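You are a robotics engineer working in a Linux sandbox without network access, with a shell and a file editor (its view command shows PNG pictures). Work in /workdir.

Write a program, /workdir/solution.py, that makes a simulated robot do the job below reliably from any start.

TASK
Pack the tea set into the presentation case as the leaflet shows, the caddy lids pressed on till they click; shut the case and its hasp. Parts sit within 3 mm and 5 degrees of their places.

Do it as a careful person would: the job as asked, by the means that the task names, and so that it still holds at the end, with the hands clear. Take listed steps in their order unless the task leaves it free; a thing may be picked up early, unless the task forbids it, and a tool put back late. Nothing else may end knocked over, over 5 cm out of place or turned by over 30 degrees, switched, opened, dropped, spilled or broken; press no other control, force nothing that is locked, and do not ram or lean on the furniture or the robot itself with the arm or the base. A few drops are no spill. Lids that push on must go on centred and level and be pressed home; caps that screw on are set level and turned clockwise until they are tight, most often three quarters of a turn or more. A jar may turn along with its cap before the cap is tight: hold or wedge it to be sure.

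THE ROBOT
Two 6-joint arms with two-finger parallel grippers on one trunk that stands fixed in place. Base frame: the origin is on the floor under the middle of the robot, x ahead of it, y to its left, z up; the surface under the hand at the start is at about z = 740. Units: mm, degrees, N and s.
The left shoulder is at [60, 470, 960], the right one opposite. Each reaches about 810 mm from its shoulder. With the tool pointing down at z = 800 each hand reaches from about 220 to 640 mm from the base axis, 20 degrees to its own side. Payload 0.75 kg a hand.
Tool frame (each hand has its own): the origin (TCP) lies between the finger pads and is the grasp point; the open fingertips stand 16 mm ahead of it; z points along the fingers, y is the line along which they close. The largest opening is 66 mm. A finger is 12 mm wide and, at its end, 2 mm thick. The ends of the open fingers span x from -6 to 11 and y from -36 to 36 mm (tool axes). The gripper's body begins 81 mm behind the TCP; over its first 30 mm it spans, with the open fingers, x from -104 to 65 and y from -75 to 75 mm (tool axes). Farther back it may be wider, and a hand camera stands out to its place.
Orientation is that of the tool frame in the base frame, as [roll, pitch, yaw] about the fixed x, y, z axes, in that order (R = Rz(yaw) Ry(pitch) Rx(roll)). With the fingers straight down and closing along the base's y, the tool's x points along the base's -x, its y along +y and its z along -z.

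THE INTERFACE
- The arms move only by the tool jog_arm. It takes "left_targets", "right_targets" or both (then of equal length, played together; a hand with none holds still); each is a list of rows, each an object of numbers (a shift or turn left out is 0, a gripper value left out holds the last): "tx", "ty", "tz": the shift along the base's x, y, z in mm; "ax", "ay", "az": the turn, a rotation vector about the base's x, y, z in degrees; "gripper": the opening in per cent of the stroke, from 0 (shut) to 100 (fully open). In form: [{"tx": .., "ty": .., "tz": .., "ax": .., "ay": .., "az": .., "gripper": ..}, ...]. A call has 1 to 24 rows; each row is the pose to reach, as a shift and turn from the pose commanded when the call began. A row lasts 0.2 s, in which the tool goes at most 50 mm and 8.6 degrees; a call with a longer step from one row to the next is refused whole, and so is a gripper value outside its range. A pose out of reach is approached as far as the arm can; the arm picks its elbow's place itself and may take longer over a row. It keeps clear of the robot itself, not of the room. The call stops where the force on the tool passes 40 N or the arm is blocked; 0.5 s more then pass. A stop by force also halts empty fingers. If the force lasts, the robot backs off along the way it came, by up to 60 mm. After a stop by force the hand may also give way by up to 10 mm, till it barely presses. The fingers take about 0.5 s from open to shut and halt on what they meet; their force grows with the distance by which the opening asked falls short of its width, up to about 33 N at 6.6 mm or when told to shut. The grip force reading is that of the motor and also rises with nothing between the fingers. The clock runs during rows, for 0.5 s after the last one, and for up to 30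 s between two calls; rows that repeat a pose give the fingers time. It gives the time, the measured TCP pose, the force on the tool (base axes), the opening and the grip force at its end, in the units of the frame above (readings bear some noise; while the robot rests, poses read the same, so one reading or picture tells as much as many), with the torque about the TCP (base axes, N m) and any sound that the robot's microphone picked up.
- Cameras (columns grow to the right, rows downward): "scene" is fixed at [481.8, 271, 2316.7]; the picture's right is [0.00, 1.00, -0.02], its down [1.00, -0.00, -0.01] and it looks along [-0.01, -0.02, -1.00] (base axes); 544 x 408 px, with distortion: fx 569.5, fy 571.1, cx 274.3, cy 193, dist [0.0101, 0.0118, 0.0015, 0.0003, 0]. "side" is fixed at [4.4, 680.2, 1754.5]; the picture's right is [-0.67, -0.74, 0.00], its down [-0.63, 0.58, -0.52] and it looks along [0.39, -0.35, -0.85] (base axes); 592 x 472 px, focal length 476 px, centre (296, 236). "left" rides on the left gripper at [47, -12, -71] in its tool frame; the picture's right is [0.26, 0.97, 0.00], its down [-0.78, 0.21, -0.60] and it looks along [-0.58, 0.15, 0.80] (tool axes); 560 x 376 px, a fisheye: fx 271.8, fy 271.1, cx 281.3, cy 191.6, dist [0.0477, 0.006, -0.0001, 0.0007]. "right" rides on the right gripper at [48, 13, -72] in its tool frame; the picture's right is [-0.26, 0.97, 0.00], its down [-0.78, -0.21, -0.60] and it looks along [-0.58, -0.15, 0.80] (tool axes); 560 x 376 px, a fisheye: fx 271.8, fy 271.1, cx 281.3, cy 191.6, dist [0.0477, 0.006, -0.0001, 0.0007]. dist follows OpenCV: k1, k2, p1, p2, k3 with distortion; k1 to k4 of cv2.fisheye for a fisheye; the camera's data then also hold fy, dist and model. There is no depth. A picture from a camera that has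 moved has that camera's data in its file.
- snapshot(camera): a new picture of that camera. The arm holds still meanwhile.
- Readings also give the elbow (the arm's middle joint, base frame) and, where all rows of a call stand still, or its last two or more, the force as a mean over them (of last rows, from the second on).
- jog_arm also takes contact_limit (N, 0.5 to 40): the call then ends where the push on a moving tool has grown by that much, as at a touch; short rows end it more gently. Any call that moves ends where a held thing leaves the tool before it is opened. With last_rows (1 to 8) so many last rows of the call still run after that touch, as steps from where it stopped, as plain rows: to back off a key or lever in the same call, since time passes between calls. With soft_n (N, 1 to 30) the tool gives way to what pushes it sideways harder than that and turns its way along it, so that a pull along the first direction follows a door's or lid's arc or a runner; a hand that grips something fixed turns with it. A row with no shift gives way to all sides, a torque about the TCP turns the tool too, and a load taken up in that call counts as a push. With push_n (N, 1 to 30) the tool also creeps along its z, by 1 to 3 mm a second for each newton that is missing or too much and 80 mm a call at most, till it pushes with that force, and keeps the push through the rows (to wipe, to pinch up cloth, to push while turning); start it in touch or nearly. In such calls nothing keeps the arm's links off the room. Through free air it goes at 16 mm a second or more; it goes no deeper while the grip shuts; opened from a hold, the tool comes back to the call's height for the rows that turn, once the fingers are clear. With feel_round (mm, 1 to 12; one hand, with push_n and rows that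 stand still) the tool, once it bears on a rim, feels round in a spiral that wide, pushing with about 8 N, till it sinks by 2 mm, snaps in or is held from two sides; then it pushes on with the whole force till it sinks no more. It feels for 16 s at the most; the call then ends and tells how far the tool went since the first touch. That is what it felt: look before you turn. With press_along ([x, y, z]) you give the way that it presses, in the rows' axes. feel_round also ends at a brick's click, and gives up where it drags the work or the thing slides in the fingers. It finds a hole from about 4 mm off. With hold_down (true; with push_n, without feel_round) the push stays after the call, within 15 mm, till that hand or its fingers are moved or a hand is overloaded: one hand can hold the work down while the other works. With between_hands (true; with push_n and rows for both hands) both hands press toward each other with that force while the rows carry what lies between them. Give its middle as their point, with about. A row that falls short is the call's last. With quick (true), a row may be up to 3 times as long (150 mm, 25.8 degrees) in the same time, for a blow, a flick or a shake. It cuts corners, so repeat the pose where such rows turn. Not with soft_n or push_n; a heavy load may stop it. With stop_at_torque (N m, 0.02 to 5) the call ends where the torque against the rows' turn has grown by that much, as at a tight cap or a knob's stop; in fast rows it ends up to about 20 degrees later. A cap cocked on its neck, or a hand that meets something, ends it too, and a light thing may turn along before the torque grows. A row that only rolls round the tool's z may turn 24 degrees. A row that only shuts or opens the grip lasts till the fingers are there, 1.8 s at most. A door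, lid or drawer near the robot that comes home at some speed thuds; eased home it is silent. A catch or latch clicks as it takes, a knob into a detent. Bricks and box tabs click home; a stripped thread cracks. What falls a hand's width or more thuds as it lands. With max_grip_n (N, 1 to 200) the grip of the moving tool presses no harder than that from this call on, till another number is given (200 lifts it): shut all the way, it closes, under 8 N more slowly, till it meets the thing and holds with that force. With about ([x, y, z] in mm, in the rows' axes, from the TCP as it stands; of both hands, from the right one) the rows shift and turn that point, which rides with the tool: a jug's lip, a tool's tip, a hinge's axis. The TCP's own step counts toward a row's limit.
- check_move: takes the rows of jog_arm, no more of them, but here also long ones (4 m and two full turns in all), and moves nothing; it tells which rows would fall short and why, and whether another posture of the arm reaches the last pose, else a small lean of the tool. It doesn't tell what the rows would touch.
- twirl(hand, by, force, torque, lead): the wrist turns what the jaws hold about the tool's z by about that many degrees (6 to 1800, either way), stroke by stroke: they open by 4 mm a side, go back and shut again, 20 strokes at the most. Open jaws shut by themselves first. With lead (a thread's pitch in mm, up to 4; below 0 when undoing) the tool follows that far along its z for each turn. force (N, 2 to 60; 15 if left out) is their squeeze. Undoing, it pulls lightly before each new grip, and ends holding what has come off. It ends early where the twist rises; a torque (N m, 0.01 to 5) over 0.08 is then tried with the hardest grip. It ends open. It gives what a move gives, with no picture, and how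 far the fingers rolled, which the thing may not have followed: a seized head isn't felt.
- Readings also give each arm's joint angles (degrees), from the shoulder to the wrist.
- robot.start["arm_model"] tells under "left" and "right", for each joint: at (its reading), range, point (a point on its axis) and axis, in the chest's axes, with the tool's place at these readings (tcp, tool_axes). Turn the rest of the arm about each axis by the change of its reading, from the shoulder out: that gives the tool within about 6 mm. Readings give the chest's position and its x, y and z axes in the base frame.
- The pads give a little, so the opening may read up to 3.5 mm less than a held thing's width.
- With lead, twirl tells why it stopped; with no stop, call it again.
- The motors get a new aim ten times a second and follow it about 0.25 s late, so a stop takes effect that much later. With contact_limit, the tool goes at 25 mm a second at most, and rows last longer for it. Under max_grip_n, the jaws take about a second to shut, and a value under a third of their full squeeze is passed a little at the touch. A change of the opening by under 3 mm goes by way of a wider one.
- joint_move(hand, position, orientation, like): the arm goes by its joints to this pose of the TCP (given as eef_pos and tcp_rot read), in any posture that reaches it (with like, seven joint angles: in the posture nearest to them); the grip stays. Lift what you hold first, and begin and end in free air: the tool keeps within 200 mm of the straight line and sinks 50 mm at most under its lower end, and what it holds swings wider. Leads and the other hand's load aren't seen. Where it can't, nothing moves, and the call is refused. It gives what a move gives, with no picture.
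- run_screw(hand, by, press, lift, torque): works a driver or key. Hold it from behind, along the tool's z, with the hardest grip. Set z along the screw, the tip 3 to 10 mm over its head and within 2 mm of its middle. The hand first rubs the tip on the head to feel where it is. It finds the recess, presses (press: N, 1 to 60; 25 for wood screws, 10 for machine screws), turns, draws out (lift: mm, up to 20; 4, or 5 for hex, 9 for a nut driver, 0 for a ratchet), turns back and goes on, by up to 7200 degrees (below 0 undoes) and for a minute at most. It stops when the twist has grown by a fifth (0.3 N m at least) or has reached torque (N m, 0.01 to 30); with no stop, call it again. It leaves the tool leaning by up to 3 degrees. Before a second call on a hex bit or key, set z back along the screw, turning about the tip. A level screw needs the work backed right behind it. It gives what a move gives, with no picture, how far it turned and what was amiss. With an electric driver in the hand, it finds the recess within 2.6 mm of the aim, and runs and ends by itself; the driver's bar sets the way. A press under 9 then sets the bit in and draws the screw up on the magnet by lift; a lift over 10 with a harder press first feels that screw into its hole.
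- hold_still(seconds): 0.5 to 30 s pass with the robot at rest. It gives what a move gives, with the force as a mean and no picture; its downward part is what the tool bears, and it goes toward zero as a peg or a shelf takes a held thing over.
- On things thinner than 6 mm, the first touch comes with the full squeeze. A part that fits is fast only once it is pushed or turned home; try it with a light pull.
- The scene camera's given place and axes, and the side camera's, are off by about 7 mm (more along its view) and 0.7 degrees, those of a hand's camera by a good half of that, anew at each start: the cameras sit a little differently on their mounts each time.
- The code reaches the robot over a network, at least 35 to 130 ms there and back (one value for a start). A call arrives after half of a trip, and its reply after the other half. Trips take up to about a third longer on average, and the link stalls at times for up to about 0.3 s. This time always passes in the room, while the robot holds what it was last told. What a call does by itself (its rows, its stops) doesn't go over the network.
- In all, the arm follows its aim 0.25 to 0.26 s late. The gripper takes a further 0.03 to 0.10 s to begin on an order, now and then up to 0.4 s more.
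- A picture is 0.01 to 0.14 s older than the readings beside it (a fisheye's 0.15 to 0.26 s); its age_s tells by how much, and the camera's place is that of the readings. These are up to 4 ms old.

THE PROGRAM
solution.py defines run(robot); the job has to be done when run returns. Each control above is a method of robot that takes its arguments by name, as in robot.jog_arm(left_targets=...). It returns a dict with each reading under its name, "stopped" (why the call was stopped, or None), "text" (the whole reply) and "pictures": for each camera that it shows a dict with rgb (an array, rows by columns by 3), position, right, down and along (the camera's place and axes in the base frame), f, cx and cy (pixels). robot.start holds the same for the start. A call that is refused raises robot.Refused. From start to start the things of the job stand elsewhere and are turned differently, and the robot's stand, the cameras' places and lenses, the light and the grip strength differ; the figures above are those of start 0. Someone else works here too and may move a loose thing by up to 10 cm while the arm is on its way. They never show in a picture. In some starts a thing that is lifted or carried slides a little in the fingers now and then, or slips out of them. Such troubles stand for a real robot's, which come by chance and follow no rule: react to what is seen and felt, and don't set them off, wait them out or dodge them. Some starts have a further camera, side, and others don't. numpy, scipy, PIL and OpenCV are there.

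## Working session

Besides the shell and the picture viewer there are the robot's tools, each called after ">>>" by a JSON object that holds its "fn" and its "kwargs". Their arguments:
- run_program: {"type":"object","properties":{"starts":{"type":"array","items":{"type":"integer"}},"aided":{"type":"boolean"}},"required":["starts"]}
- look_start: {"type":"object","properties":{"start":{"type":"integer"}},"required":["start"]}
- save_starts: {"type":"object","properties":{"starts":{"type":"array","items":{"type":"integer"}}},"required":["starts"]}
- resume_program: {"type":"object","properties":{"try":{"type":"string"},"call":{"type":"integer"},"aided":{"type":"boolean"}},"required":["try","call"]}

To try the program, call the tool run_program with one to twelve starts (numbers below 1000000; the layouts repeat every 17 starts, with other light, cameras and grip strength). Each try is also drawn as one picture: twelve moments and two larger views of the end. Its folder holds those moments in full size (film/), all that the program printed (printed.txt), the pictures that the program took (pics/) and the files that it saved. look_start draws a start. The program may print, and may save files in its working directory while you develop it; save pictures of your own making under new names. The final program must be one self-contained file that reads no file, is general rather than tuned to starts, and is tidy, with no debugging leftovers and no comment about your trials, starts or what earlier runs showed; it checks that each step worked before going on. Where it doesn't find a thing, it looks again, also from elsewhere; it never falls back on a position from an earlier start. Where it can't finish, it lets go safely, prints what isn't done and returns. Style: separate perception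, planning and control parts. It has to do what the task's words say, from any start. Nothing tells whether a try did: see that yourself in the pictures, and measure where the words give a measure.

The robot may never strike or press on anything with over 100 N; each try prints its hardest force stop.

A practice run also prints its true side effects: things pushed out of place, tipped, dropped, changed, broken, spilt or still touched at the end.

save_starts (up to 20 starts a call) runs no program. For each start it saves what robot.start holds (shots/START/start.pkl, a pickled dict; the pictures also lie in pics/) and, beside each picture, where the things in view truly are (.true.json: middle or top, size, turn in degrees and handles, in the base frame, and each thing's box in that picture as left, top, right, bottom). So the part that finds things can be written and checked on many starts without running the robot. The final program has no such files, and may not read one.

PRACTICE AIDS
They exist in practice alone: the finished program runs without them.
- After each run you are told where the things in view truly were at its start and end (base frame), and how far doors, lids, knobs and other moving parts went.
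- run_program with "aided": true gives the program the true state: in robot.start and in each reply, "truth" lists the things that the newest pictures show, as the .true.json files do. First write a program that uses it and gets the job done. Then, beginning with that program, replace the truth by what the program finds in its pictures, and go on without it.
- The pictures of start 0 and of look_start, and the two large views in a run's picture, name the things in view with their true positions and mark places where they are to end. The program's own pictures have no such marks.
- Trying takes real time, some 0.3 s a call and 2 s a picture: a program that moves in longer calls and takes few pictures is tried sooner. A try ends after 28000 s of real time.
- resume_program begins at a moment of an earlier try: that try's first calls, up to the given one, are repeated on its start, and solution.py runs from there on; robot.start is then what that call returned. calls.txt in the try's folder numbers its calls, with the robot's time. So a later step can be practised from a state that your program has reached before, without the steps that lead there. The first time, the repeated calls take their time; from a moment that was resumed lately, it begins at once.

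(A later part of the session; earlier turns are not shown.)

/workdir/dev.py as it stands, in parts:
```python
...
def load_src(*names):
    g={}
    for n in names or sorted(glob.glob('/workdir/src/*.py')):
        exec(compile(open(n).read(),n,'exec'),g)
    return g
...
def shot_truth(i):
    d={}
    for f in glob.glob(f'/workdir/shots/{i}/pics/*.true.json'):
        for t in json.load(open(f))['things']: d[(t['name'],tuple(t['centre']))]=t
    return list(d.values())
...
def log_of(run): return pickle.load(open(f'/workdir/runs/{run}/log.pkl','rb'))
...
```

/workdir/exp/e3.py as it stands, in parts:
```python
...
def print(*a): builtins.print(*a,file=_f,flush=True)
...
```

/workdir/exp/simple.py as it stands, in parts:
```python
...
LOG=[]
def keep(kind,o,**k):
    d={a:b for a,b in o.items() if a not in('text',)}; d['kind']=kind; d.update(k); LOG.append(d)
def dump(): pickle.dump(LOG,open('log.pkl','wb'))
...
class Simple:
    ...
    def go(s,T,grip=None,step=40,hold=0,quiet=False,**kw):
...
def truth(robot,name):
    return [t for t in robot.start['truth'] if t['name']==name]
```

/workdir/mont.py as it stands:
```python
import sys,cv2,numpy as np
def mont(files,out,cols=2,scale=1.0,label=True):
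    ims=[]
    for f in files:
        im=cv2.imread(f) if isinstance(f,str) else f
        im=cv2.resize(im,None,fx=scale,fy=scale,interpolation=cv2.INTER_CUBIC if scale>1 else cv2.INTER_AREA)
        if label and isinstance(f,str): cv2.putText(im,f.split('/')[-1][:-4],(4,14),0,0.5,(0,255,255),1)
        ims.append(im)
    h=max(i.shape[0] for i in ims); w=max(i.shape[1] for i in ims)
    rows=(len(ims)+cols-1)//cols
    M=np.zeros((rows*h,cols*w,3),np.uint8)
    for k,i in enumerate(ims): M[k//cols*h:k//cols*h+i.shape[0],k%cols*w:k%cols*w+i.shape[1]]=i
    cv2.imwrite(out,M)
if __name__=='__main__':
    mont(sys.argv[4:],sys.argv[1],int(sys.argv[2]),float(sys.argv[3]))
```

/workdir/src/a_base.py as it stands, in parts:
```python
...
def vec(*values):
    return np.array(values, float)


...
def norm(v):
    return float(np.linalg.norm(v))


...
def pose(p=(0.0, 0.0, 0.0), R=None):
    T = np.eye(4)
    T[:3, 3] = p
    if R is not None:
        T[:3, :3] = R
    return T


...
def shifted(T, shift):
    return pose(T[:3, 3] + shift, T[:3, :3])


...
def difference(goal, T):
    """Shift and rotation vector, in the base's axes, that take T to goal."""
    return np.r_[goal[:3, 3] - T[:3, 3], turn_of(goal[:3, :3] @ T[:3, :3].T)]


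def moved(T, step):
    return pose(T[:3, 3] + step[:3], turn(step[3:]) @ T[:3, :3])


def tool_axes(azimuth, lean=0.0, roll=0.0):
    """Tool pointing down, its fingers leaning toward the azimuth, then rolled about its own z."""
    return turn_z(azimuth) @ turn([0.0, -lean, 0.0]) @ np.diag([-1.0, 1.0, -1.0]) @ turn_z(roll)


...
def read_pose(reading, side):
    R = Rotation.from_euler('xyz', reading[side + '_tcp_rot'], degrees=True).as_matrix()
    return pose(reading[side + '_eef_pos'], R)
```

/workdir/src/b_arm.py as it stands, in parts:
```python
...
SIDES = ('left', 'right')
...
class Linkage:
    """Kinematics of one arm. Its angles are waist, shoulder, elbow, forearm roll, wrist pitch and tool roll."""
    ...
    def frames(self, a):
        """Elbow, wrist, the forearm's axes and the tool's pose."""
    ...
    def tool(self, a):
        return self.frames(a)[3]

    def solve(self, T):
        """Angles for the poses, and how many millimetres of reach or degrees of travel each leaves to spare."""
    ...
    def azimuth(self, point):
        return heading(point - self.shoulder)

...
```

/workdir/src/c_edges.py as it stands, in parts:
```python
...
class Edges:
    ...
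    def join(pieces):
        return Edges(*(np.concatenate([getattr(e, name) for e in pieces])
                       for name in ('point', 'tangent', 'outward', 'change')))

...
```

View /workdir/v/a.png

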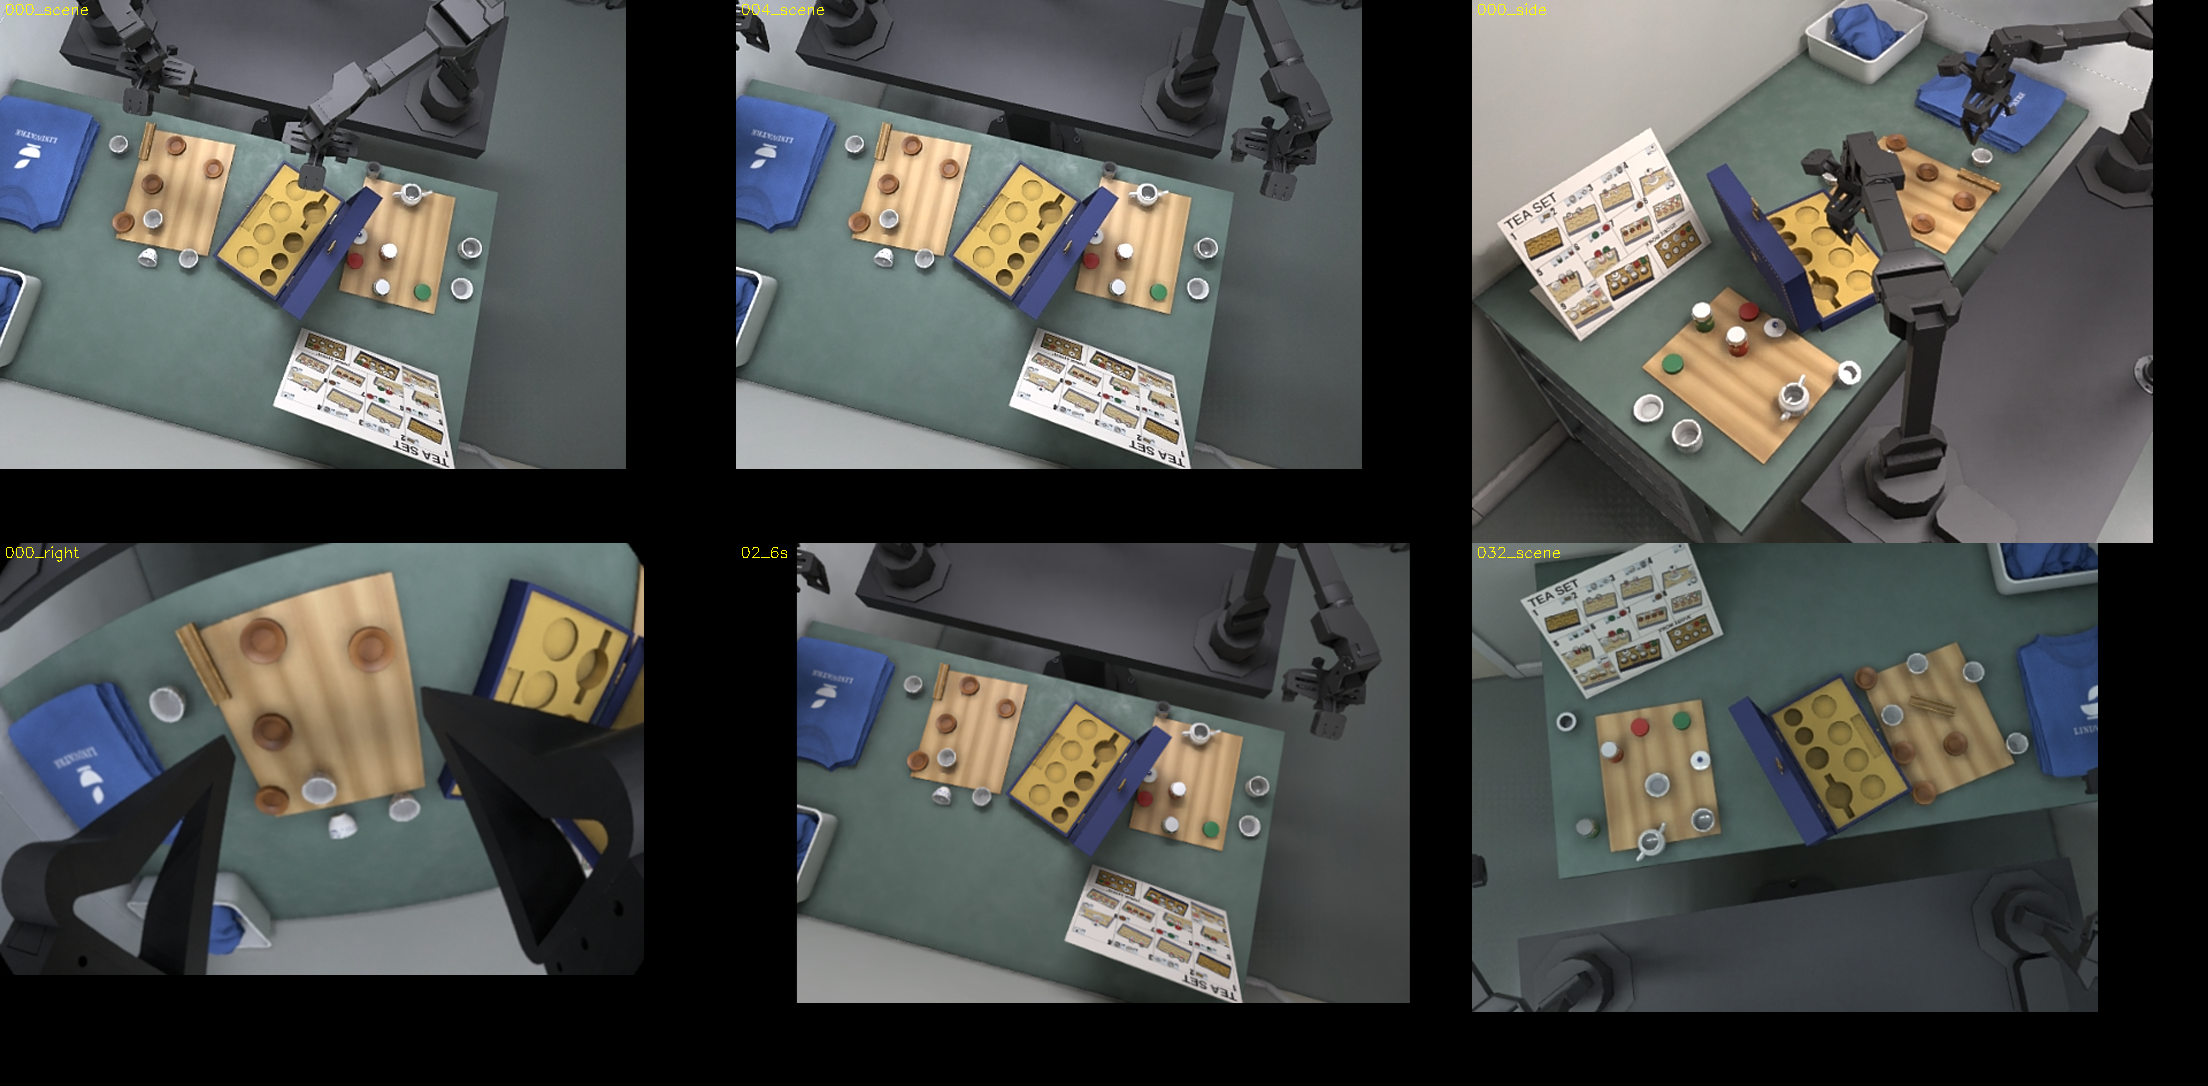

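```bash
cd /workdir; ./py - <<'E'
from dev import *
for r in ('005_start0','005_start5','003_start0'):
  try: L=log_of(r)
  except Exception as e: print(e); continue
  for l in L:
    if l.get('stopped') or any('leant' in k for k in l):
        print(r,l['kind'],l.get('stopped'),[k for k in l if 'leant' in k],l['right_eef_pos'],l['right_tcp_rot'],l['right_elbow'],l['right_force'],l['right_moment'])
for i in range(17):
    t=shot_truth(i); ys=[x['centre'][1] for x in t]; print(i,min(ys),max(ys),end=' | ')
E
./py mont.py v/a.png 3 1.15 runs/005_start0/pics/004_scene.png runs/005_start0/pics/033_right.png runs/005_start0/pics/035_right.png  shots/15/pics/000_side.png shots/2/pics/000_side.png shots/16/pics/000_side.png
```

```text
005_start0 move stopped in row 14 (right hand): the arm was blocked (forearm on something outside); the commanded pose is now the measured one ['the right forearm leant on something, up to 17 N'] [310.9, -473.5, 1053.5] [179.3, -0.6, -178.4] [11.7, -470.8, 1261.6] [-0.1, 0.6, 0.0] [-0.01, 0.16, 0.03]
005_start0 move stopped in row 15 (right hand): the arm was blocked; the commanded pose is now the measured one ['the right forearm leant on something, up to 36 N'] [326.4, -487.2, 1028.9] [177.4, 6.7, 175.6] [3.7, -464.9, 1261.1] [1.7, -0.4, 1.3] [0.01, 0.18, 0.03]
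005_start5 move stopped in row 12 (right hand): the arm was blocked (hand on something outside); the commanded pose is now the measured one ['the right wrist leant on something, up to 60 N'] [304.9, -520.4, 1062.5] [178.5, 0.4, -167.9] [10.8, -459.6, 1264.1] [-3.1, 3.8, -0.7] [-0.04, 0.1, 0.05]
005_start5 move None ['the right wrist leant on something, up to 10 N'] [304.9, -520.3, 1062.5] [178.5, 0.3, -168.3] [10.8, -459.6, 1264.1] [-0.8, 0.3, -0.6] [0.07, -0.05, 0.01]
005_start5 move None ['the right wrist leant on something, up to 15 N'] [297.4, -513.9, 1058.2] [177.3, 3.2, -162.0] [-0.4, -457.1, 1258.9] [-6.9, 7.5, -8.1] [0.12, -0.22, 0.0]
[Errno 2] No such file or directory: '/workdir/runs/003_start0/log.pkl'
0 -332.0 674.0 | 1 -441.0 570.0 | 2 -445.0 587.0 | 3 -456.0 532.0 | 4 -474.0 525.0 | 5 -387.0 628.0 | 6 -314.0 588.0 | 7 -436.0 526.0 | 8 -487.0 514.0 | 9 -526.0 477.0 | 10 -438.0 579.0 | 11 -421.0 573.0 | 12 -542.0 482.0 | 13 -400.0 575.0 | 14 -515.0 485.0 | 15 -251.0 719.0 | 16 -631.0 318.0 | 
```

View /workdir/v/a.png

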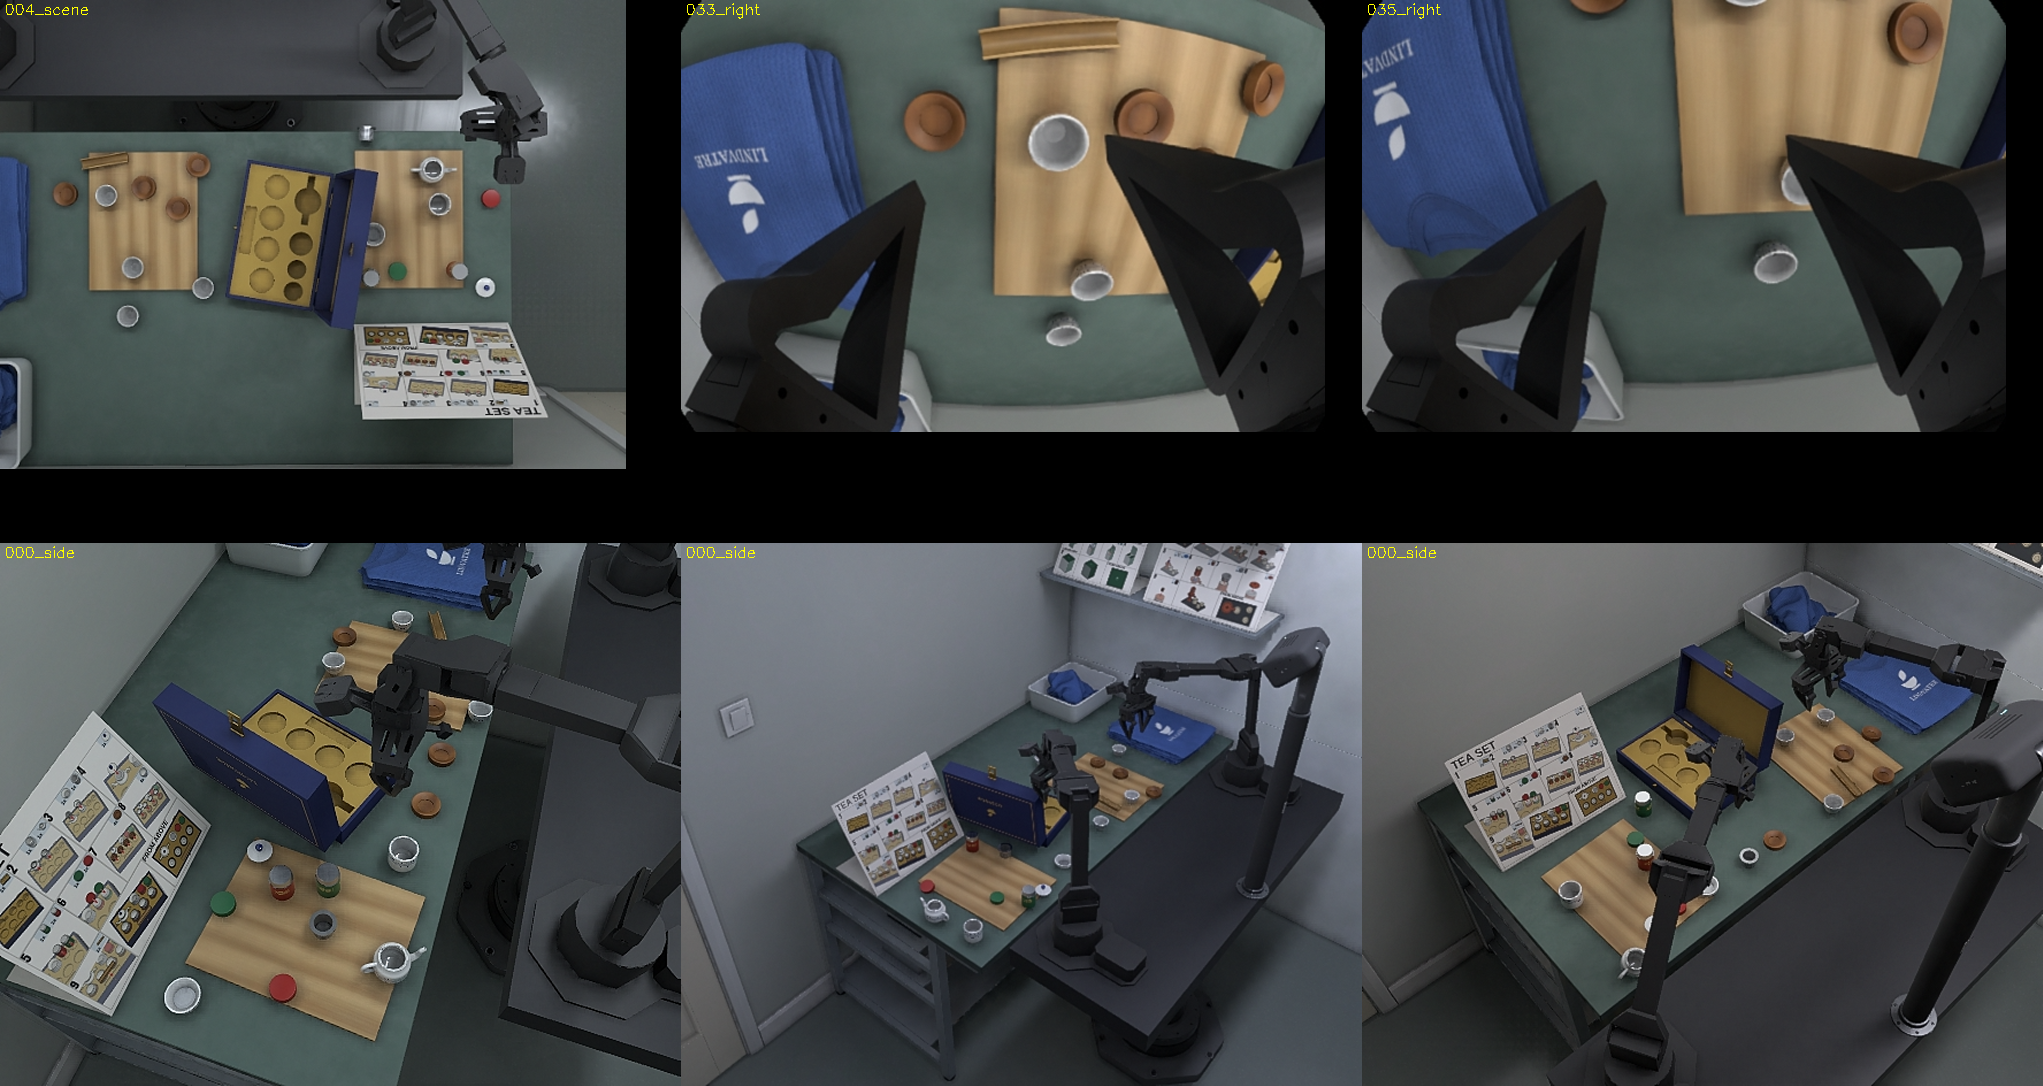

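```bash
cd /workdir; cat > exp/joint0.py <<'E'
from dev import *
g=load_src(); globals().update(g)
import glob
for run in sorted(glob.glob('runs/00[45]_*')):
    L=log_of(run.split('/')[1]); S=L[0]
    for side in SIDES:
        K=Linkage(S,side); prev=read_pose(S,side); rows=[]
        for l in L:
            if l['kind']!='move' or l['side']!=side: continue
            cmd=l['cmd']; a,sp=K.solve(cmd); r,_=K.solve(read_pose(l,side))
            b,_=K.solve(moved(cmd,0.15*difference(prev,cmd))); prev=cmd
            if l['stopped']: break
            if sp<8: continue
            e,w,fo,T=K.frames(r)
            rows.append(np.r_[a-r,a-b,r,norm((e-K.shoulder)[:2])*np.sign(r[1]+K.bend),norm((w-e)[:2]),T[2,2]])
        R=np.array(rows)
        if len(R)<10: continue
        out=[]
        for j in range(6):
            ok=abs(R[:,6+j])>0.25
            X=[np.sign(R[:,6+j]),np.ones(len(R))]
            if j==1: X+=[R[:,18]/300,R[:,19]/300]
            if j==2: X+=[R[:,19]/300]
            X=np.array(X).T
            c=np.linalg.lstsq(X[ok],R[ok,j],rcond=None)[0]
            out.append('%s ±%.2f'%(np.round(c,2),np.std((R[:,j]-X@c)[ok])))
        print(run[5:],side[0],len(R),' '.join(out))
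np.set_printoptions(precision=2)
print(R[:,:12])
E
./py exp/joint0.py
```

```text
004_start10 l 13 [ 0.07 -0.37] ±0.21 [ 0.59  2.72 -0.1  -2.94] ±0.29 [ 0.4  -9.05  9.59] ±0.35 [0.37 0.37] ±0.58 [-0.07 -0.53] ±0.39 [ 0.02 -0.57] ±0.36
004_start10 r 13 [0.01 0.32] ±0.20 [ 0.67  3.02 -0.35 -3.29] ±0.24 [  0.39 -12.04  12.02] ±0.37 [ 0.34 -0.34] ±0.39 [ 0.02 -0.17] ±0.47 [0.12 0.41] ±0.23
004_start13 l 13 [ 0.08 -0.41] ±0.24 [ 0.61  1.16 -0.17 -1.37] ±0.23 [ 0.56 -5.94  6.32] ±0.26 [0.36 0.36] ±0.31 [ 0.03 -0.42] ±0.34 [-0.02 -0.47] ±0.25
004_start13 r 13 [0.12 0.19] ±0.27 [ 0.75  6.21 -0.66 -6.52] ±0.35 [ 0.17 -8.12  8.22] ±0.52 [ 0.25 -0.25] ±0.57 [-0.18 -0.16] ±0.48 [0.05 0.2 ] ±0.25
004_start14 l 13 [ 0.04 -0.39] ±0.26 [ 0.79  6.19  0.41 -6.83] ±0.37 [  0.47 -14.99  15.39] ±0.71 [0.37 0.37] ±0.28 [ 0.05 -0.46] ±0.46 [ 0.1  -0.44] ±0.26
004_start14 r 13 [0.21 0.15] ±0.19 [ 0.58 -1.66  0.    1.34] ±0.23 [ 0.92 -9.38  9.74] ±0.41 [ 0.21 -0.21] ±0.43 [ 0.35 -0.09] ±0.30 [0.07 0.27] ±0.28
004_start3 l 13 [ 0.06 -0.41] ±0.32 [ 0.77  7.14 -0.42 -7.2 ] ±0.44 [  0.37 -13.91  14.54] ±0.63 [0.44 0.44] ±0.43 [-0.09 -0.89] ±0.65 [ 0.12 -0.52] ±0.35
004_start3 r 13 [0.07 0.24] ±0.22 [ 0.56  4.25 -0.82 -4.31] ±0.39 [ 0.33 -6.94  7.06] ±0.68 [ 0.3 -0.3] ±0.37 [ 0.16 -0.4 ] ±0.64 [0.17 0.32] ±0.30
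004_start4 l 13 [ 0.   -0.37] ±0.19 [ 0.84  8.47 -0.55 -8.88] ±0.44 [ 0.16 -9.73  9.98] ±0.67 [0.34 0.34] ±0.38 [-0.07 -0.37] ±0.48 [ 0.1 -0.4] ±0.22
004_start4 r 12 [0.1  0.16] ±0.25 [ 0.8  -2.16  0.14  1.88] ±0.25 [ 0.09 -2.24  1.71] ±0.57 [-0.04  0.04] ±0.00 [-0.09  0.13] ±0.34 [0.08 0.12] ±0.22
004_start9 l 13 [ 0.1  -0.37] ±0.20 [ 0.72  8.65 -0.55 -9.09] ±0.20 [  0.36 -13.75  14.84] ±0.23 [0.43 0.43] ±0.39 [-0.19 -0.85] ±0.41 [ 0.13 -0.55] ±0.25
004_start9 r 13 [0.09 0.36] ±0.31 [ 0.64  0.39  0.08 -0.68] ±0.23 [ 0.32 -5.93  5.77] ±0.32 [ 0.25 -0.25] ±0.50 [0.09 0.03] ±0.44 [-0.1   0.47] ±0.30
005_start0 l 13 [-0.04 -0.31] ±0.32 [ 0.75  4.23 -0.48 -4.  ] ±0.46 [ 0.91 -5.24  4.71] ±0.79 [-0.22  0.66] ±0.46 [ 0.37 -0.13] ±0.75 [-0.25 -0.39] ±0.25
005_start16 l 21 [-0.06 -0.44] ±0.28 [ 0.67  6.94 -0.79 -7.06] ±0.37 [ 0.58 -6.7   7.72] ±0.65 [-0.52  1.6 ] ±0.47 [-0.09 -0.96] ±0.79 [-0.18 -1.06] ±0.68
005_start16 r 17 [-0.01  0.23] ±0.25 [ 0.59  2.66 -0.53 -2.81] ±0.38 [ 0.5  -2.01  1.92] ±0.42 [-0.07 -0.36] ±0.46 [ 0.17 -0.1 ] ±0.35 [-0.19  0.41] ±0.42
005_start4 l 22 [-0.02 -0.34] ±0.22 [ 0.74  3.3  -0.14 -3.46] ±0.36 [ 0.42 -2.62  2.55] ±0.54 [0.2  0.78] ±0.36 [ 0.18 -0.25] ±0.40 [-0.01 -0.69] ±0.31
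005_start4 r 24 [-0.    0.28] ±0.22 [ 0.65  1.02 -0.09 -0.98] ±0.37 [ 0.52 -1.84  1.22] ±0.59 [ 0.2 -0.4] ±0.42 [0.23 0.1 ] ±0.59 [-0.09  0.4 ] ±0.33
005_start5 l 12 [-0.01 -0.2 ] ±0.14 [ 0.73  4.04 -0.69 -4.02] ±0.35 [ 0.58 -3.85  3.65] ±0.47 [0.3 0.3] ±0.26 [ 0.27 -0.13] ±0.48 [ 0.15 -0.49] ±0.17
005_start7 l 17 [ 0.02 -0.78] ±0.23 [ 0.57  5.48 -0.4  -5.54] ±0.38 [ 0.65 -3.71  3.73] ±0.58 [0.02 1.33] ±0.40 [ 0.36 -0.64] ±0.73 [ 0.28 -1.33] ±0.55
005_start7 r 23 [-0.05  0.36] ±0.16 [ 0.63  2.6  -0.62 -2.72] ±0.27 [ 0.45 -2.51  2.43] ±0.38 [-0.51 -1.13] ±0.92 [ 0.18 -0.13] ±0.43 [-0.37  0.72] ±0.98
005_start8 l 22 [-0.06 -0.41] ±0.23 [ 0.74  4.35 -0.42 -4.54] ±0.27 [ 0.42 -1.72  1.65] ±0.53 [0.05 0.99] ±0.34 [ 0.06 -0.42] ±0.51 [-0.04 -0.73] ±0.39
005_start8 r 20 [0.03 0.37] ±0.17 [ 0.62  2.87 -0.38 -2.85] ±0.32 [ 0.7  -2.99  2.61] ±0.57 [-0.27 -1.06] ±0.35 [ 0.28 -0.01] ±0.55 [0.04 0.8 ] ±0.42
[[  0.26   0.19  -0.07  -0.54  -1.22   0.15 -12.97   4.35  -3.39   0.11  -1.   -12.96]
 [  0.5    0.93   0.37  -0.65  -1.01   0.93   3.82   2.4    0.92  -0.    -3.32   3.97]
 [  0.56   0.7   -0.92  -0.73  -0.09   0.75   0.03   3.51  -5.03   0.     1.52  -0.01]
 [  0.65  -0.61   0.2   -0.81  -0.     0.62   3.5   -1.25   0.08   0.     1.16   0.37]
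 [  0.51   0.37  -0.64  -0.83  -0.54   0.8    0.03   0.57  -0.57  -0.    -1.5   -0.  ]
 [  0.42  -0.36   0.13  -0.98  -0.49   0.89  -1.34   0.03   2.15  -0.09  -0.67  -0.11]
 [ -0.01   1.24  -0.29  -0.87  -0.55   0.92  -2.61   1.45   1.88  -0.    -3.32  -0.26]
 [  0.37   0.77  -0.35  -0.98  -0.46   1.19   0.56  -1.59   2.17  -1.73  -2.8    8.05]
 [  0.49   0.85  -1.81  -0.88   0.66   0.62   1.04   7.22 -13.13  -0.61   8.16  -5.97]
 [  0.23  -0.62  -0.84  -0.3    0.6    0.48   0.3   -1.61   2.96  -1.05  -3.55   7.02]
 [  0.37  -0.6   -0.43  -1.14   0.41   0.86   1.67  -0.01   0.6   -0.72   1.66  -5.08]
 [  0.12  -0.29  -0.29  -0.28  -0.14   0.23   0.38  -1.43   2.47  -1.36  -3.25   7.48]
 [  0.46   0.71  -1.62  -0.96   0.71   0.39   0.27   5.4  -10.1   -0.77   6.9   -5.36]
 [  0.29  -0.89  -0.58  -0.6    0.23   0.79   0.29  -1.69   3.15  -1.    -3.66   6.94]
 [  0.38   0.55  -1.78  -1.79   0.52   1.8    0.04   2.46  -2.82   3.49  -3.26  -9.66]
 [  0.38   0.91  -2.75  -1.17   1.33   1.01   0.     3.64  -7.61   0.     6.21   0.  ]
 [  0.52  -0.02  -0.05  -0.85  -0.24   1.26   2.67  -5.32   8.43   0.31   0.63   0.91]
 [  0.42   0.68  -0.53  -0.77  -0.17   1.19   0.52  -1.52   2.21  -1.7   -2.9    7.99]
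 [  0.36   0.18  -1.06  -0.34   0.36   0.38   0.    -1.59  -2.42   0.     4.01   0.  ]
 [  0.67   0.59  -0.26  -1.19  -0.65   0.58  -6.9    3.39  -5.88  -1.85   3.78  -8.47]]
```

```bash
cd /workdir; cat > exp/e4.py <<'E'
import builtins
_f=open('log.txt','w')
def print(*a): builtins.print(*a,file=_f,flush=True)
def run(robot):
    keep('start',robot.start)
    c=truth(robot,'presentation case')[0]; C=np.array(c['centre'])
    A=Simple(robot,'left'); K=Linkage(robot.start,'left')
    far=c['yaw']<-89.5
    p=vec(470,330,900) if not far else vec(330,-80,900)
    R=Simple(robot,'right'); R.go(pose([330,-380,1000],tool_axes(0)))
    T=pose(p,tool_axes(K.azimuth(p),20 if far else 0)); A.go(shifted(T,[0,0,100])); A.go(T,hold=3)
    for i in range(3): A.go(T)
    a0,_=K.solve(T)
    for s in list(range(1,11))+list(range(9,-11,-1))+list(range(-9,1)):
        A.go(K.tool(a0+0.2*s)); LOG[-1]['tag']='stair'
    rng=np.random.default_rng(1)
    for i in range(40):
        A.go(K.tool(a0+rng.normal(0,1,6)*(0.5 if i<20 else 1.5)),hold=i%2*2); LOG[-1]['tag']='rand'
    dump()
E
cat src/a_base.py src/b_arm.py exp/simple.py exp/e4.py > solution.py
```

```text
(no output)
```

>>> {"fn": "run_program", "kwargs": {"starts": [13,14], "aided": true}}

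```text
start 13: the program ran to its end; ended at 79 s after 86 calls; force stops 0; side effects: none; picture: runs/007_start13/film.png
truly, at the start (base frame, mm): presentation case middle [471.0, 70.0, 762.0], turned -90.0 degrees; teapot middle [311.0, 467.0, 773.0], turned -153.0 degrees; infuser middle [422.0, 374.0, 764.0], turned -137.0 degrees; teapot lid middle [270.0, 375.0, 752.0], turned 99.0 degrees; pitcher middle [591.0, 316.0, 773.0], turned -70.0 degrees; tea sieve middle [501.0, 313.0, 757.0], turned -9.0 degrees; red caddy middle [312.0, 143.0, 769.0], turned 26.0 degrees; green caddy middle [560.0, 575.0, 769.0], turned 66.0 degrees; bamboo saucer middle [306.0, 62.0, 747.0], turned -72.0 degrees; flowered cup middle [437.0, -179.0, 765.0], turned -13.0 degrees; bamboo saucer middle [294.0, -288.0, 755.0], turned -62.0 degrees; flowered cup middle [357.0, -400.0, 765.0], turned -144.0 degrees; bamboo saucer middle [579.0, -360.0, 755.0], turned 161.0 degrees; flowered cup middle [700.0, -104.0, 757.0], turned -117.0 degrees; bamboo saucer middle [732.0, -213.0, 747.0], turned -118.0 degrees; flowered cup middle [459.0, -262.0, 765.0], turned 46.0 degrees
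truly, at the end (base frame, mm): presentation case middle [471.0, 70.0, 762.0], turned -90.0 degrees; teapot middle [311.0, 467.0, 773.0], turned -153.0 degrees; infuser middle [422.0, 374.0, 764.0], turned -137.0 degrees; teapot lid middle [270.0, 375.0, 752.0], turned 99.0 degrees; pitcher middle [591.0, 316.0, 773.0], turned -70.0 degrees; tea sieve middle [501.0, 313.0, 757.0], turned -9.0 degrees; red caddy middle [312.0, 143.0, 769.0], turned 26.0 degrees; green caddy middle [560.0, 575.0, 769.0], turned 66.0 degrees; bamboo saucer middle [306.0, 62.0, 747.0], turned -72.0 degrees; flowered cup middle [437.0, -179.0, 765.0], turned -13.0 degrees; bamboo saucer middle [294.0, -288.0, 755.0], turned -62.0 degrees; flowered cup middle [357.0, -400.0, 765.0], turned -144.0 degrees; bamboo saucer middle [579.0, -360.0, 755.0], turned 161.0 degrees; flowered cup middle [700.0, -104.0, 757.0], turned -117.0 degrees; bamboo saucer middle [732.0, -213.0, 747.0], turned -118.0 degrees; flowered cup middle [459.0, -262.0, 765.0], turned 46.0 degrees

start 14: the program ran to its end; ended at 84 s after 86 calls; force stops 0; side effects: none; picture: runs/007_start14/film.png
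truly, at the start (base frame, mm): presentation case middle [486.0, -34.0, 762.0], turned -88.0 degrees; teapot middle [296.0, 421.0, 773.0], turned 49.0 degrees; infuser middle [318.0, 242.0, 764.0], turned -132.0 degrees; teapot lid middle [288.0, 86.0, 752.0], turned -108.0 degrees; pitcher middle [437.0, 485.0, 765.0], turned 157.0 degrees; tea sieve middle [466.0, 205.0, 757.0], turned 142.0 degrees; red caddy middle [549.0, 483.0, 769.0], turned -168.0 degrees; green caddy middle [497.0, 354.0, 777.0], turned 160.0 degrees; bamboo saucer middle [327.0, -331.0, 755.0], turned 77.0 degrees; flowered cup middle [343.0, -515.0, 759.0], turned 157.0 degrees; bamboo saucer middle [298.0, -55.0, 747.0], turned 22.0 degrees; flowered cup middle [651.0, -343.0, 759.0], turned 151.0 degrees; bamboo saucer middle [523.0, -337.0, 755.0], turned 1.0 degrees; flowered cup middle [683.0, -260.0, 757.0], turned 97.0 degrees; bamboo saucer middle [474.0, -493.0, 753.0], turned 175.0 degrees; flowered cup middle [417.0, -346.0, 765.0], turned 160.0 degrees
truly, at the end (base frame, mm): presentation case middle [486.0, -34.0, 762.0], turned -88.0 degrees; teapot middle [296.0, 421.0, 773.0], turned 49.0 degrees; infuser middle [318.0, 242.0, 764.0], turned -132.0 degrees; teapot lid middle [288.0, 86.0, 752.0], turned -108.0 degrees; pitcher middle [437.0, 485.0, 765.0], turned 157.0 degrees; tea sieve middle [466.0, 205.0, 757.0], turned 142.0 degrees; red caddy middle [549.0, 483.0, 769.0], turned -168.0 degrees; green caddy middle [497.0, 354.0, 777.0], turned 160.0 degrees; bamboo saucer middle [327.0, -331.0, 755.0], turned 77.0 degrees; flowered cup middle [343.0, -515.0, 759.0], turned 157.0 degrees; bamboo saucer middle [298.0, -55.0, 747.0], turned 22.0 degrees; flowered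 cup middle [651.0, -343.0, 759.0], turned 151.0 degrees; bamboo saucer middle [523.0, -337.0, 755.0], turned 1.0 degrees; flowered cup middle [683.0, -260.0, 757.0], turned 97.0 degrees; bamboo saucer middle [474.0, -493.0, 753.0], turned 175.0 degrees; flowered cup middle [417.0, -346.0, 765.0], turned 160.0 degrees
```

```bash
cd /workdir; cat > exp/joint1.py <<'E'
from dev import *
g=load_src(); globals().update(g)
import sys
for run in sys.argv[1:]:
    L=log_of(run); K=Linkage(L[0],'left'); M=[l for l in L if l['kind']=='move' and l['side']=='left']
    a0=K.solve(M[1]['cmd'])[0]; print(a0)
    for l in M[1:66]:
        a=K.solve(l['cmd'])[0]; r=K.solve(read_pose(l,'left'))[0]
        print(l['time_s'],np.round(a-a0,1),np.round(r-a0,2),l['left_force'])
E
./py exp/joint1.py 007_start13 | tr -s ' '
```

```text
[-63.85 43.17 56.51 0. 60.32 -0. ]
5.9 [0. 0. 0. 0. 0. 0.] [ 0.55 0.17 -0.13 -1.14 0.47 0.84] [3.2, -5.3, 2.4]
6.6 [0. 0. 0. 0. 0. 0.] [ 0.54 0.14 -0.04 -1.14 0.41 0.83] [2.2, -4.7, 3.1]
7.4 [0. 0. 0. 0. 0. 0.] [ 0.54 0.15 -0.02 -1.14 0.38 0.83] [2.7, -4.3, 2.0]
8.1 [0. 0. 0. 0. 0. 0.] [ 0.54 0.12 0.06 -1.14 0.33 0.83] [1.7, -3.7, 2.9]
8.9 [0.2 0.2 0.2 0.2 0.2 0.2] [ 0.5 0.17 0.38 -0.74 0.26 0.79] [0.2, 2.0, 1.2]
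9.6 [0.4 0.4 0.4 0.4 0.4 0.4] [ 0.53 0.11 0.68 -0.83 0.12 1.05] [0.6, -1.8, 3.5]
10.4 [0.6 0.6 0.6 0.6 0.6 0.6] [ 0.75 0.23 0.84 -0.55 0.44 1.4 ] [-1.1, 0.2, 1.8]
11.2 [0.8 0.8 0.8 0.8 0.8 0.8] [ 1.1 0.6 0.89 -0.53 0.91 1.73] [1.4, -3.3, 2.8]
11.9 [1. 1. 1. 1. 1. 1.] [ 1.18 0.57 1.25 -0.27 0.97 1.88] [-0.7, 0.9, 2.2]
12.7 [1.2 1.2 1.2 1.2 1.2 1.2] [ 1.52 0.65 1.64 -0.26 0.91 2.2 ] [-0.2, -0.2, 2.6]
13.4 [1.4 1.4 1.4 1.4 1.4 1.4] [1.54 0.97 2.04 0.29 1.36 2.16] [-2.5, 6.4, 1.2]
14.2 [1.6 1.6 1.6 1.6 1.6 1.6] [1.8 0.99 2.4 0.3 1.08 2.5 ] [-2.1, 2.4, 2.4]
15.1 [1.8 1.8 1.8 1.8 1.8 1.8] [1.94 1.26 2.39 0.46 1.41 2.76] [-3.6, 4.7, 1.3]
15.9 [2. 2. 2. 2. 2. 2.] [2.21 1.57 2.39 0.65 1.79 2.95] [0.1, 0.0, 2.6]
16.6 [1.8 1.8 1.8 1.8 1.8 1.8] [2.26 1.6 2.48 0.46 2.07 2.99] [-6.9, 12.4, -0.1]
17.4 [1.6 1.6 1.6 1.6 1.6 1.6] [2.14 1.61 2.51 0.5 1.54 2.76] [-0.5, 1.9, -0.2]
18.2 [1.4 1.4 1.4 1.4 1.4 1.4] [1.96 1.56 2.29 0.13 1.52 2.55] [-6.0, 9.0, -1.1]
19.1 [1.2 1.2 1.2 1.2 1.2 1.2] [1.7 1.67 2.1 0.22 1.21 2.16] [-0.9, 2.8, -1.5]
20.0 [1. 1. 1. 1. 1. 1.] [ 1.59 1.67 1.66 -0.25 1.17 1.98] [2.5, -3.5, -0.4]
20.7 [0.8 0.8 0.8 0.8 0.8 0.8] [ 1.34 1.59 1.77 -0.26 0.94 1.65] [0.0, 0.9, -2.2]
21.5 [0.6 0.6 0.6 0.6 0.6 0.6] [ 1.06 1.61 1.25 -0.27 1.04 1.29] [-1.3, 3.7, -3.5]
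22.2 [0.4 0.4 0.4 0.4 0.4 0.4] [ 0.86 1.66 1.1 -0.3 0.34 1.02] [5.8, -10.4, -2.5]
23.0 [0.2 0.2 0.2 0.2 0.2 0.2] [ 0.77 1.6 0.63 -0.89 0.68 1.02] [-0.8, 3.4, -4.5]
23.8 [ 0. -0. 0. -0. 0. 0.] [ 0.53 1.6 0.55 -1.05 0.25 0.87] [4.9, -10.2, -3.4]
24.5 [-0.2 -0.2 -0.2 -0.2 -0.2 -0.2] [ 0.29 1.41 0.57 -1.28 0.03 0.66] [1.7, -3.2, -4.9]
25.3 [-0.4 -0.4 -0.4 -0.4 -0.4 -0.4] [ 0.15 1.18 0.08 -1.46 -0.27 0.35] [6.2, -12.1, -1.2]
26.0 [-0.6 -0.6 -0.6 -0.6 -0.6 -0.6] [-0.07 0.96 0.03 -1.57 -0.6 0.11] [5.1, -9.6, -2.5]
26.8 [-0.8 -0.8 -0.8 -0.8 -0.8 -0.8] [-0.27 0.7 0.04 -1.88 -0.74 0.18] [4.3, -9.0, -3.2]
27.5 [-1. -1. -1. -1. -1. -1.] [-0.52 0.65 -0.28 -1.84 -0.79 -0.17] [1.2, -0.1, -5.7]
28.3 [-1.2 -1.2 -1.2 -1.2 -1.2 -1.2] [-0.79 0.28 -0.3 -2.03 -1.32 -0.39] [5.4, -9.7, -2.8]
29.1 [-1.4 -1.4 -1.4 -1.4 -1.4 -1.4] [-0.78 0.28 -0.63 -2.59 -1.3 -0.37] [1.1, -0.5, -4.9]
29.8 [-1.6 -1.6 -1.6 -1.6 -1.6 -1.6] [-1.1 -0.22 -0.68 -2.62 -1.87 -0.71] [5.7, -12.0, -2.2]
30.6 [-1.8 -1.8 -1.8 -1.8 -1.8 -1.8] [-1.32 -0.32 -1.21 -2.67 -1.95 -0.96] [7.6, -14.9, 0.2]
31.3 [-2. -2. -2. -2. -2. -2.] [-1.47 -0.39 -1.31 -2.93 -1.82 -1.25] [0.4, -0.3, -5.3]
32.1 [-1.8 -1.8 -1.8 -1.8 -1.8 -1.8] [-1.49 -0.49 -1.15 -3.15 -2.15 -0.67] [4.4, -12.0, -1.9]
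32.9 [-1.6 -1.6 -1.6 -1.6 -1.6 -1.6] [-1.41 -0.48 -1.17 -3.07 -1.94 -0.65] [6.8, -14.9, -0.2]
33.6 [-1.4 -1.4 -1.4 -1.4 -1.4 -1.4] [-1.05 -0.55 -0.84 -3.11 -1.96 -0.12] [5.2, -11.1, -0.5]
34.4 [-1.2 -1.2 -1.2 -1.2 -1.2 -1.2] [-0.97 -0.48 -1. -2.79 -1.06 -0.26] [0.5, -0.9, -1.8]
35.1 [-1. -1. -1. -1. -1. -1.] [-0.9 -0.54 -0.82 -2.19 -1.06 -0.13] [3.2, -8.2, 1.0]
35.9 [-0.8 -0.8 -0.8 -0.8 -0.8 -0.8] [-0.58 -0.62 -0.04 -2. -1.25 0.06] [1.7, -2.7, 0.3]
36.6 [-0.6 -0.6 -0.6 -0.6 -0.6 -0.6] [-0.49 -0.56 0.25 -1.69 -1.2 -0.01] [4.2, -8.0, 2.2]
37.4 [-0.4 -0.4 -0.4 -0.4 -0.4 -0.4] [-0.23 -0.57 0.23 -1.61 -0.77 0.28] [0.0, -1.0, 1.1]
38.2 [-0.2 -0.2 -0.2 -0.2 -0.2 -0.2] [-0.05 -0.52 0.31 -1.19 -0.18 0.4 ] [-4.9, 7.9, 0.2]
39.0 [ 0. -0. 0. -0. 0. -0.] [ 0.16 -0.47 0.58 -1.12 -0.31 0.76] [-0.9, 3.1, 1.3]
39.8 [ 0.2 0.4 0.2 -0.7 0.5 0.2] [ 0.28 -0.06 0.55 -1.54 0.23 0.88] [-0.5, -0.5, 2.0]
40.9 [-0.3 0.3 0.2 0.1 0. 0.3] [ 0.29 0.13 0.56 -1.16 0.23 1.17] [-0.6, 1.6, 2.0]
41.7 [-0.4 -0.1 -0.2 0.3 0. -0.1] [ 0.22 0.16 0.4 -0.98 0.35 0.92] [-5.0, 11.4, -1.6]
42.9 [-0.4 -0.1 0. -0.1 0.6 0.5] [ 0.19 0.16 0.43 -1.26 0.63 1.22] [1.6, -0.3, -0.2]
43.6 [-1.4 -0.9 -0.1 -0.2 0.1 0.1] [-1.04 0.24 0.17 -1.21 0.81 1.07] [-1.8, 4.2, -3.8]
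44.8 [ 1.1 -0.6 -0.2 1. 0.3 0.3] [ 1.49 0.07 0.46 -0.31 0.47 1.22] [3.9, -6.3, 1.1]
45.5 [-0.3 -0.8 0.1 0.1 -0.6 -0.3] [-0.05 0.14 0.32 -0.69 -0.15 0.34] [0.8, -3.4, -0.4]
46.7 [-0. -0.5 -0. 0. 0. -0.3] [ 0.15 0.02 0.51 -1.3 0.08 0.73] [1.0, -4.1, 0.3]
47.4 [ 0.3 0.4 0.2 -0.4 0.4 -0.3] [ 0.31 0.03 0.78 -1.29 -0.1 0.7 ] [2.0, -2.2, 1.9]
48.6 [ 0.4 -0.5 0.5 -0. -0.6 -0.2] [ 0.6 0.07 0.82 -1.25 -0.58 0.59] [5.6, -11.4, 1.8]
49.4 [ 0. 0.1 -0.5 -0.6 0.1 -0.2] [ 0.49 0.03 0.85 -1.36 -0.38 0.34] [-4.4, 10.7, -1.9]
50.5 [ 0.1 0.4 -0.8 0.1 0.6 -0.1] [ 0.51 0.13 0.09 -1.47 0.49 0.96] [-6.8, 13.9, -1.3]
51.3 [-0.4 0.4 0.1 0.4 -0.2 -0.7] [ 0.23 0.15 0.39 -1.11 -0.04 0.43] [2.6, -3.7, 3.1]
52.4 [-0.1 -0.2 0.4 0.1 -0.8 -0.6] [ 0.19 0.15 0.41 -0.9 -0.26 0.38] [-2.2, 6.7, -1.2]
53.2 [ 0.4 0.3 -0.3 -0. 0.2 0.2] [ 0.77 0.17 0.38 -1.35 -0.13 1.16] [-2.9, 5.6, 0.2]
54.3 [ 0.4 0.1 -0. -0.1 0.5 -1.1] [ 0.75 0.14 0.47 -1.23 0.48 -0.06] [-1.9, 3.9, -1.3]
55.1 [-0.1 0. -0.7 0.2 -0.3 0.4] [ 0.55 0.12 -0.08 -1.23 0.18 1.36] [-5.5, 11.6, -0.6]
56.2 [-0.1 0.3 0.6 0.2 -0.4 -0.8] [ 0.46 0.18 0.93 -0.93 -0.51 0.19] [2.5, -4.4, 3.2]
57.0 [ 0.9 -0.1 -0.3 0.1 -0.1 0.4] [ 1.06 0.05 0.91 -1.12 -0.35 1.32] [0.9, -0.5, 0.5]
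58.2 [ 0. 0. -0.4 0.2 -0.5 0.3] [ 0.47 0.21 0.65 -1.09 -0.65 1.23] [0.4, -0.6, 0.5]
59.1 [ 2.3 -2.3 -3.7 0.9 3.8 -1.5] [ 2.69 -0.8 -2.51 -0.34 3.5 -0.66] [0.7, -1.2, -4.5]
```

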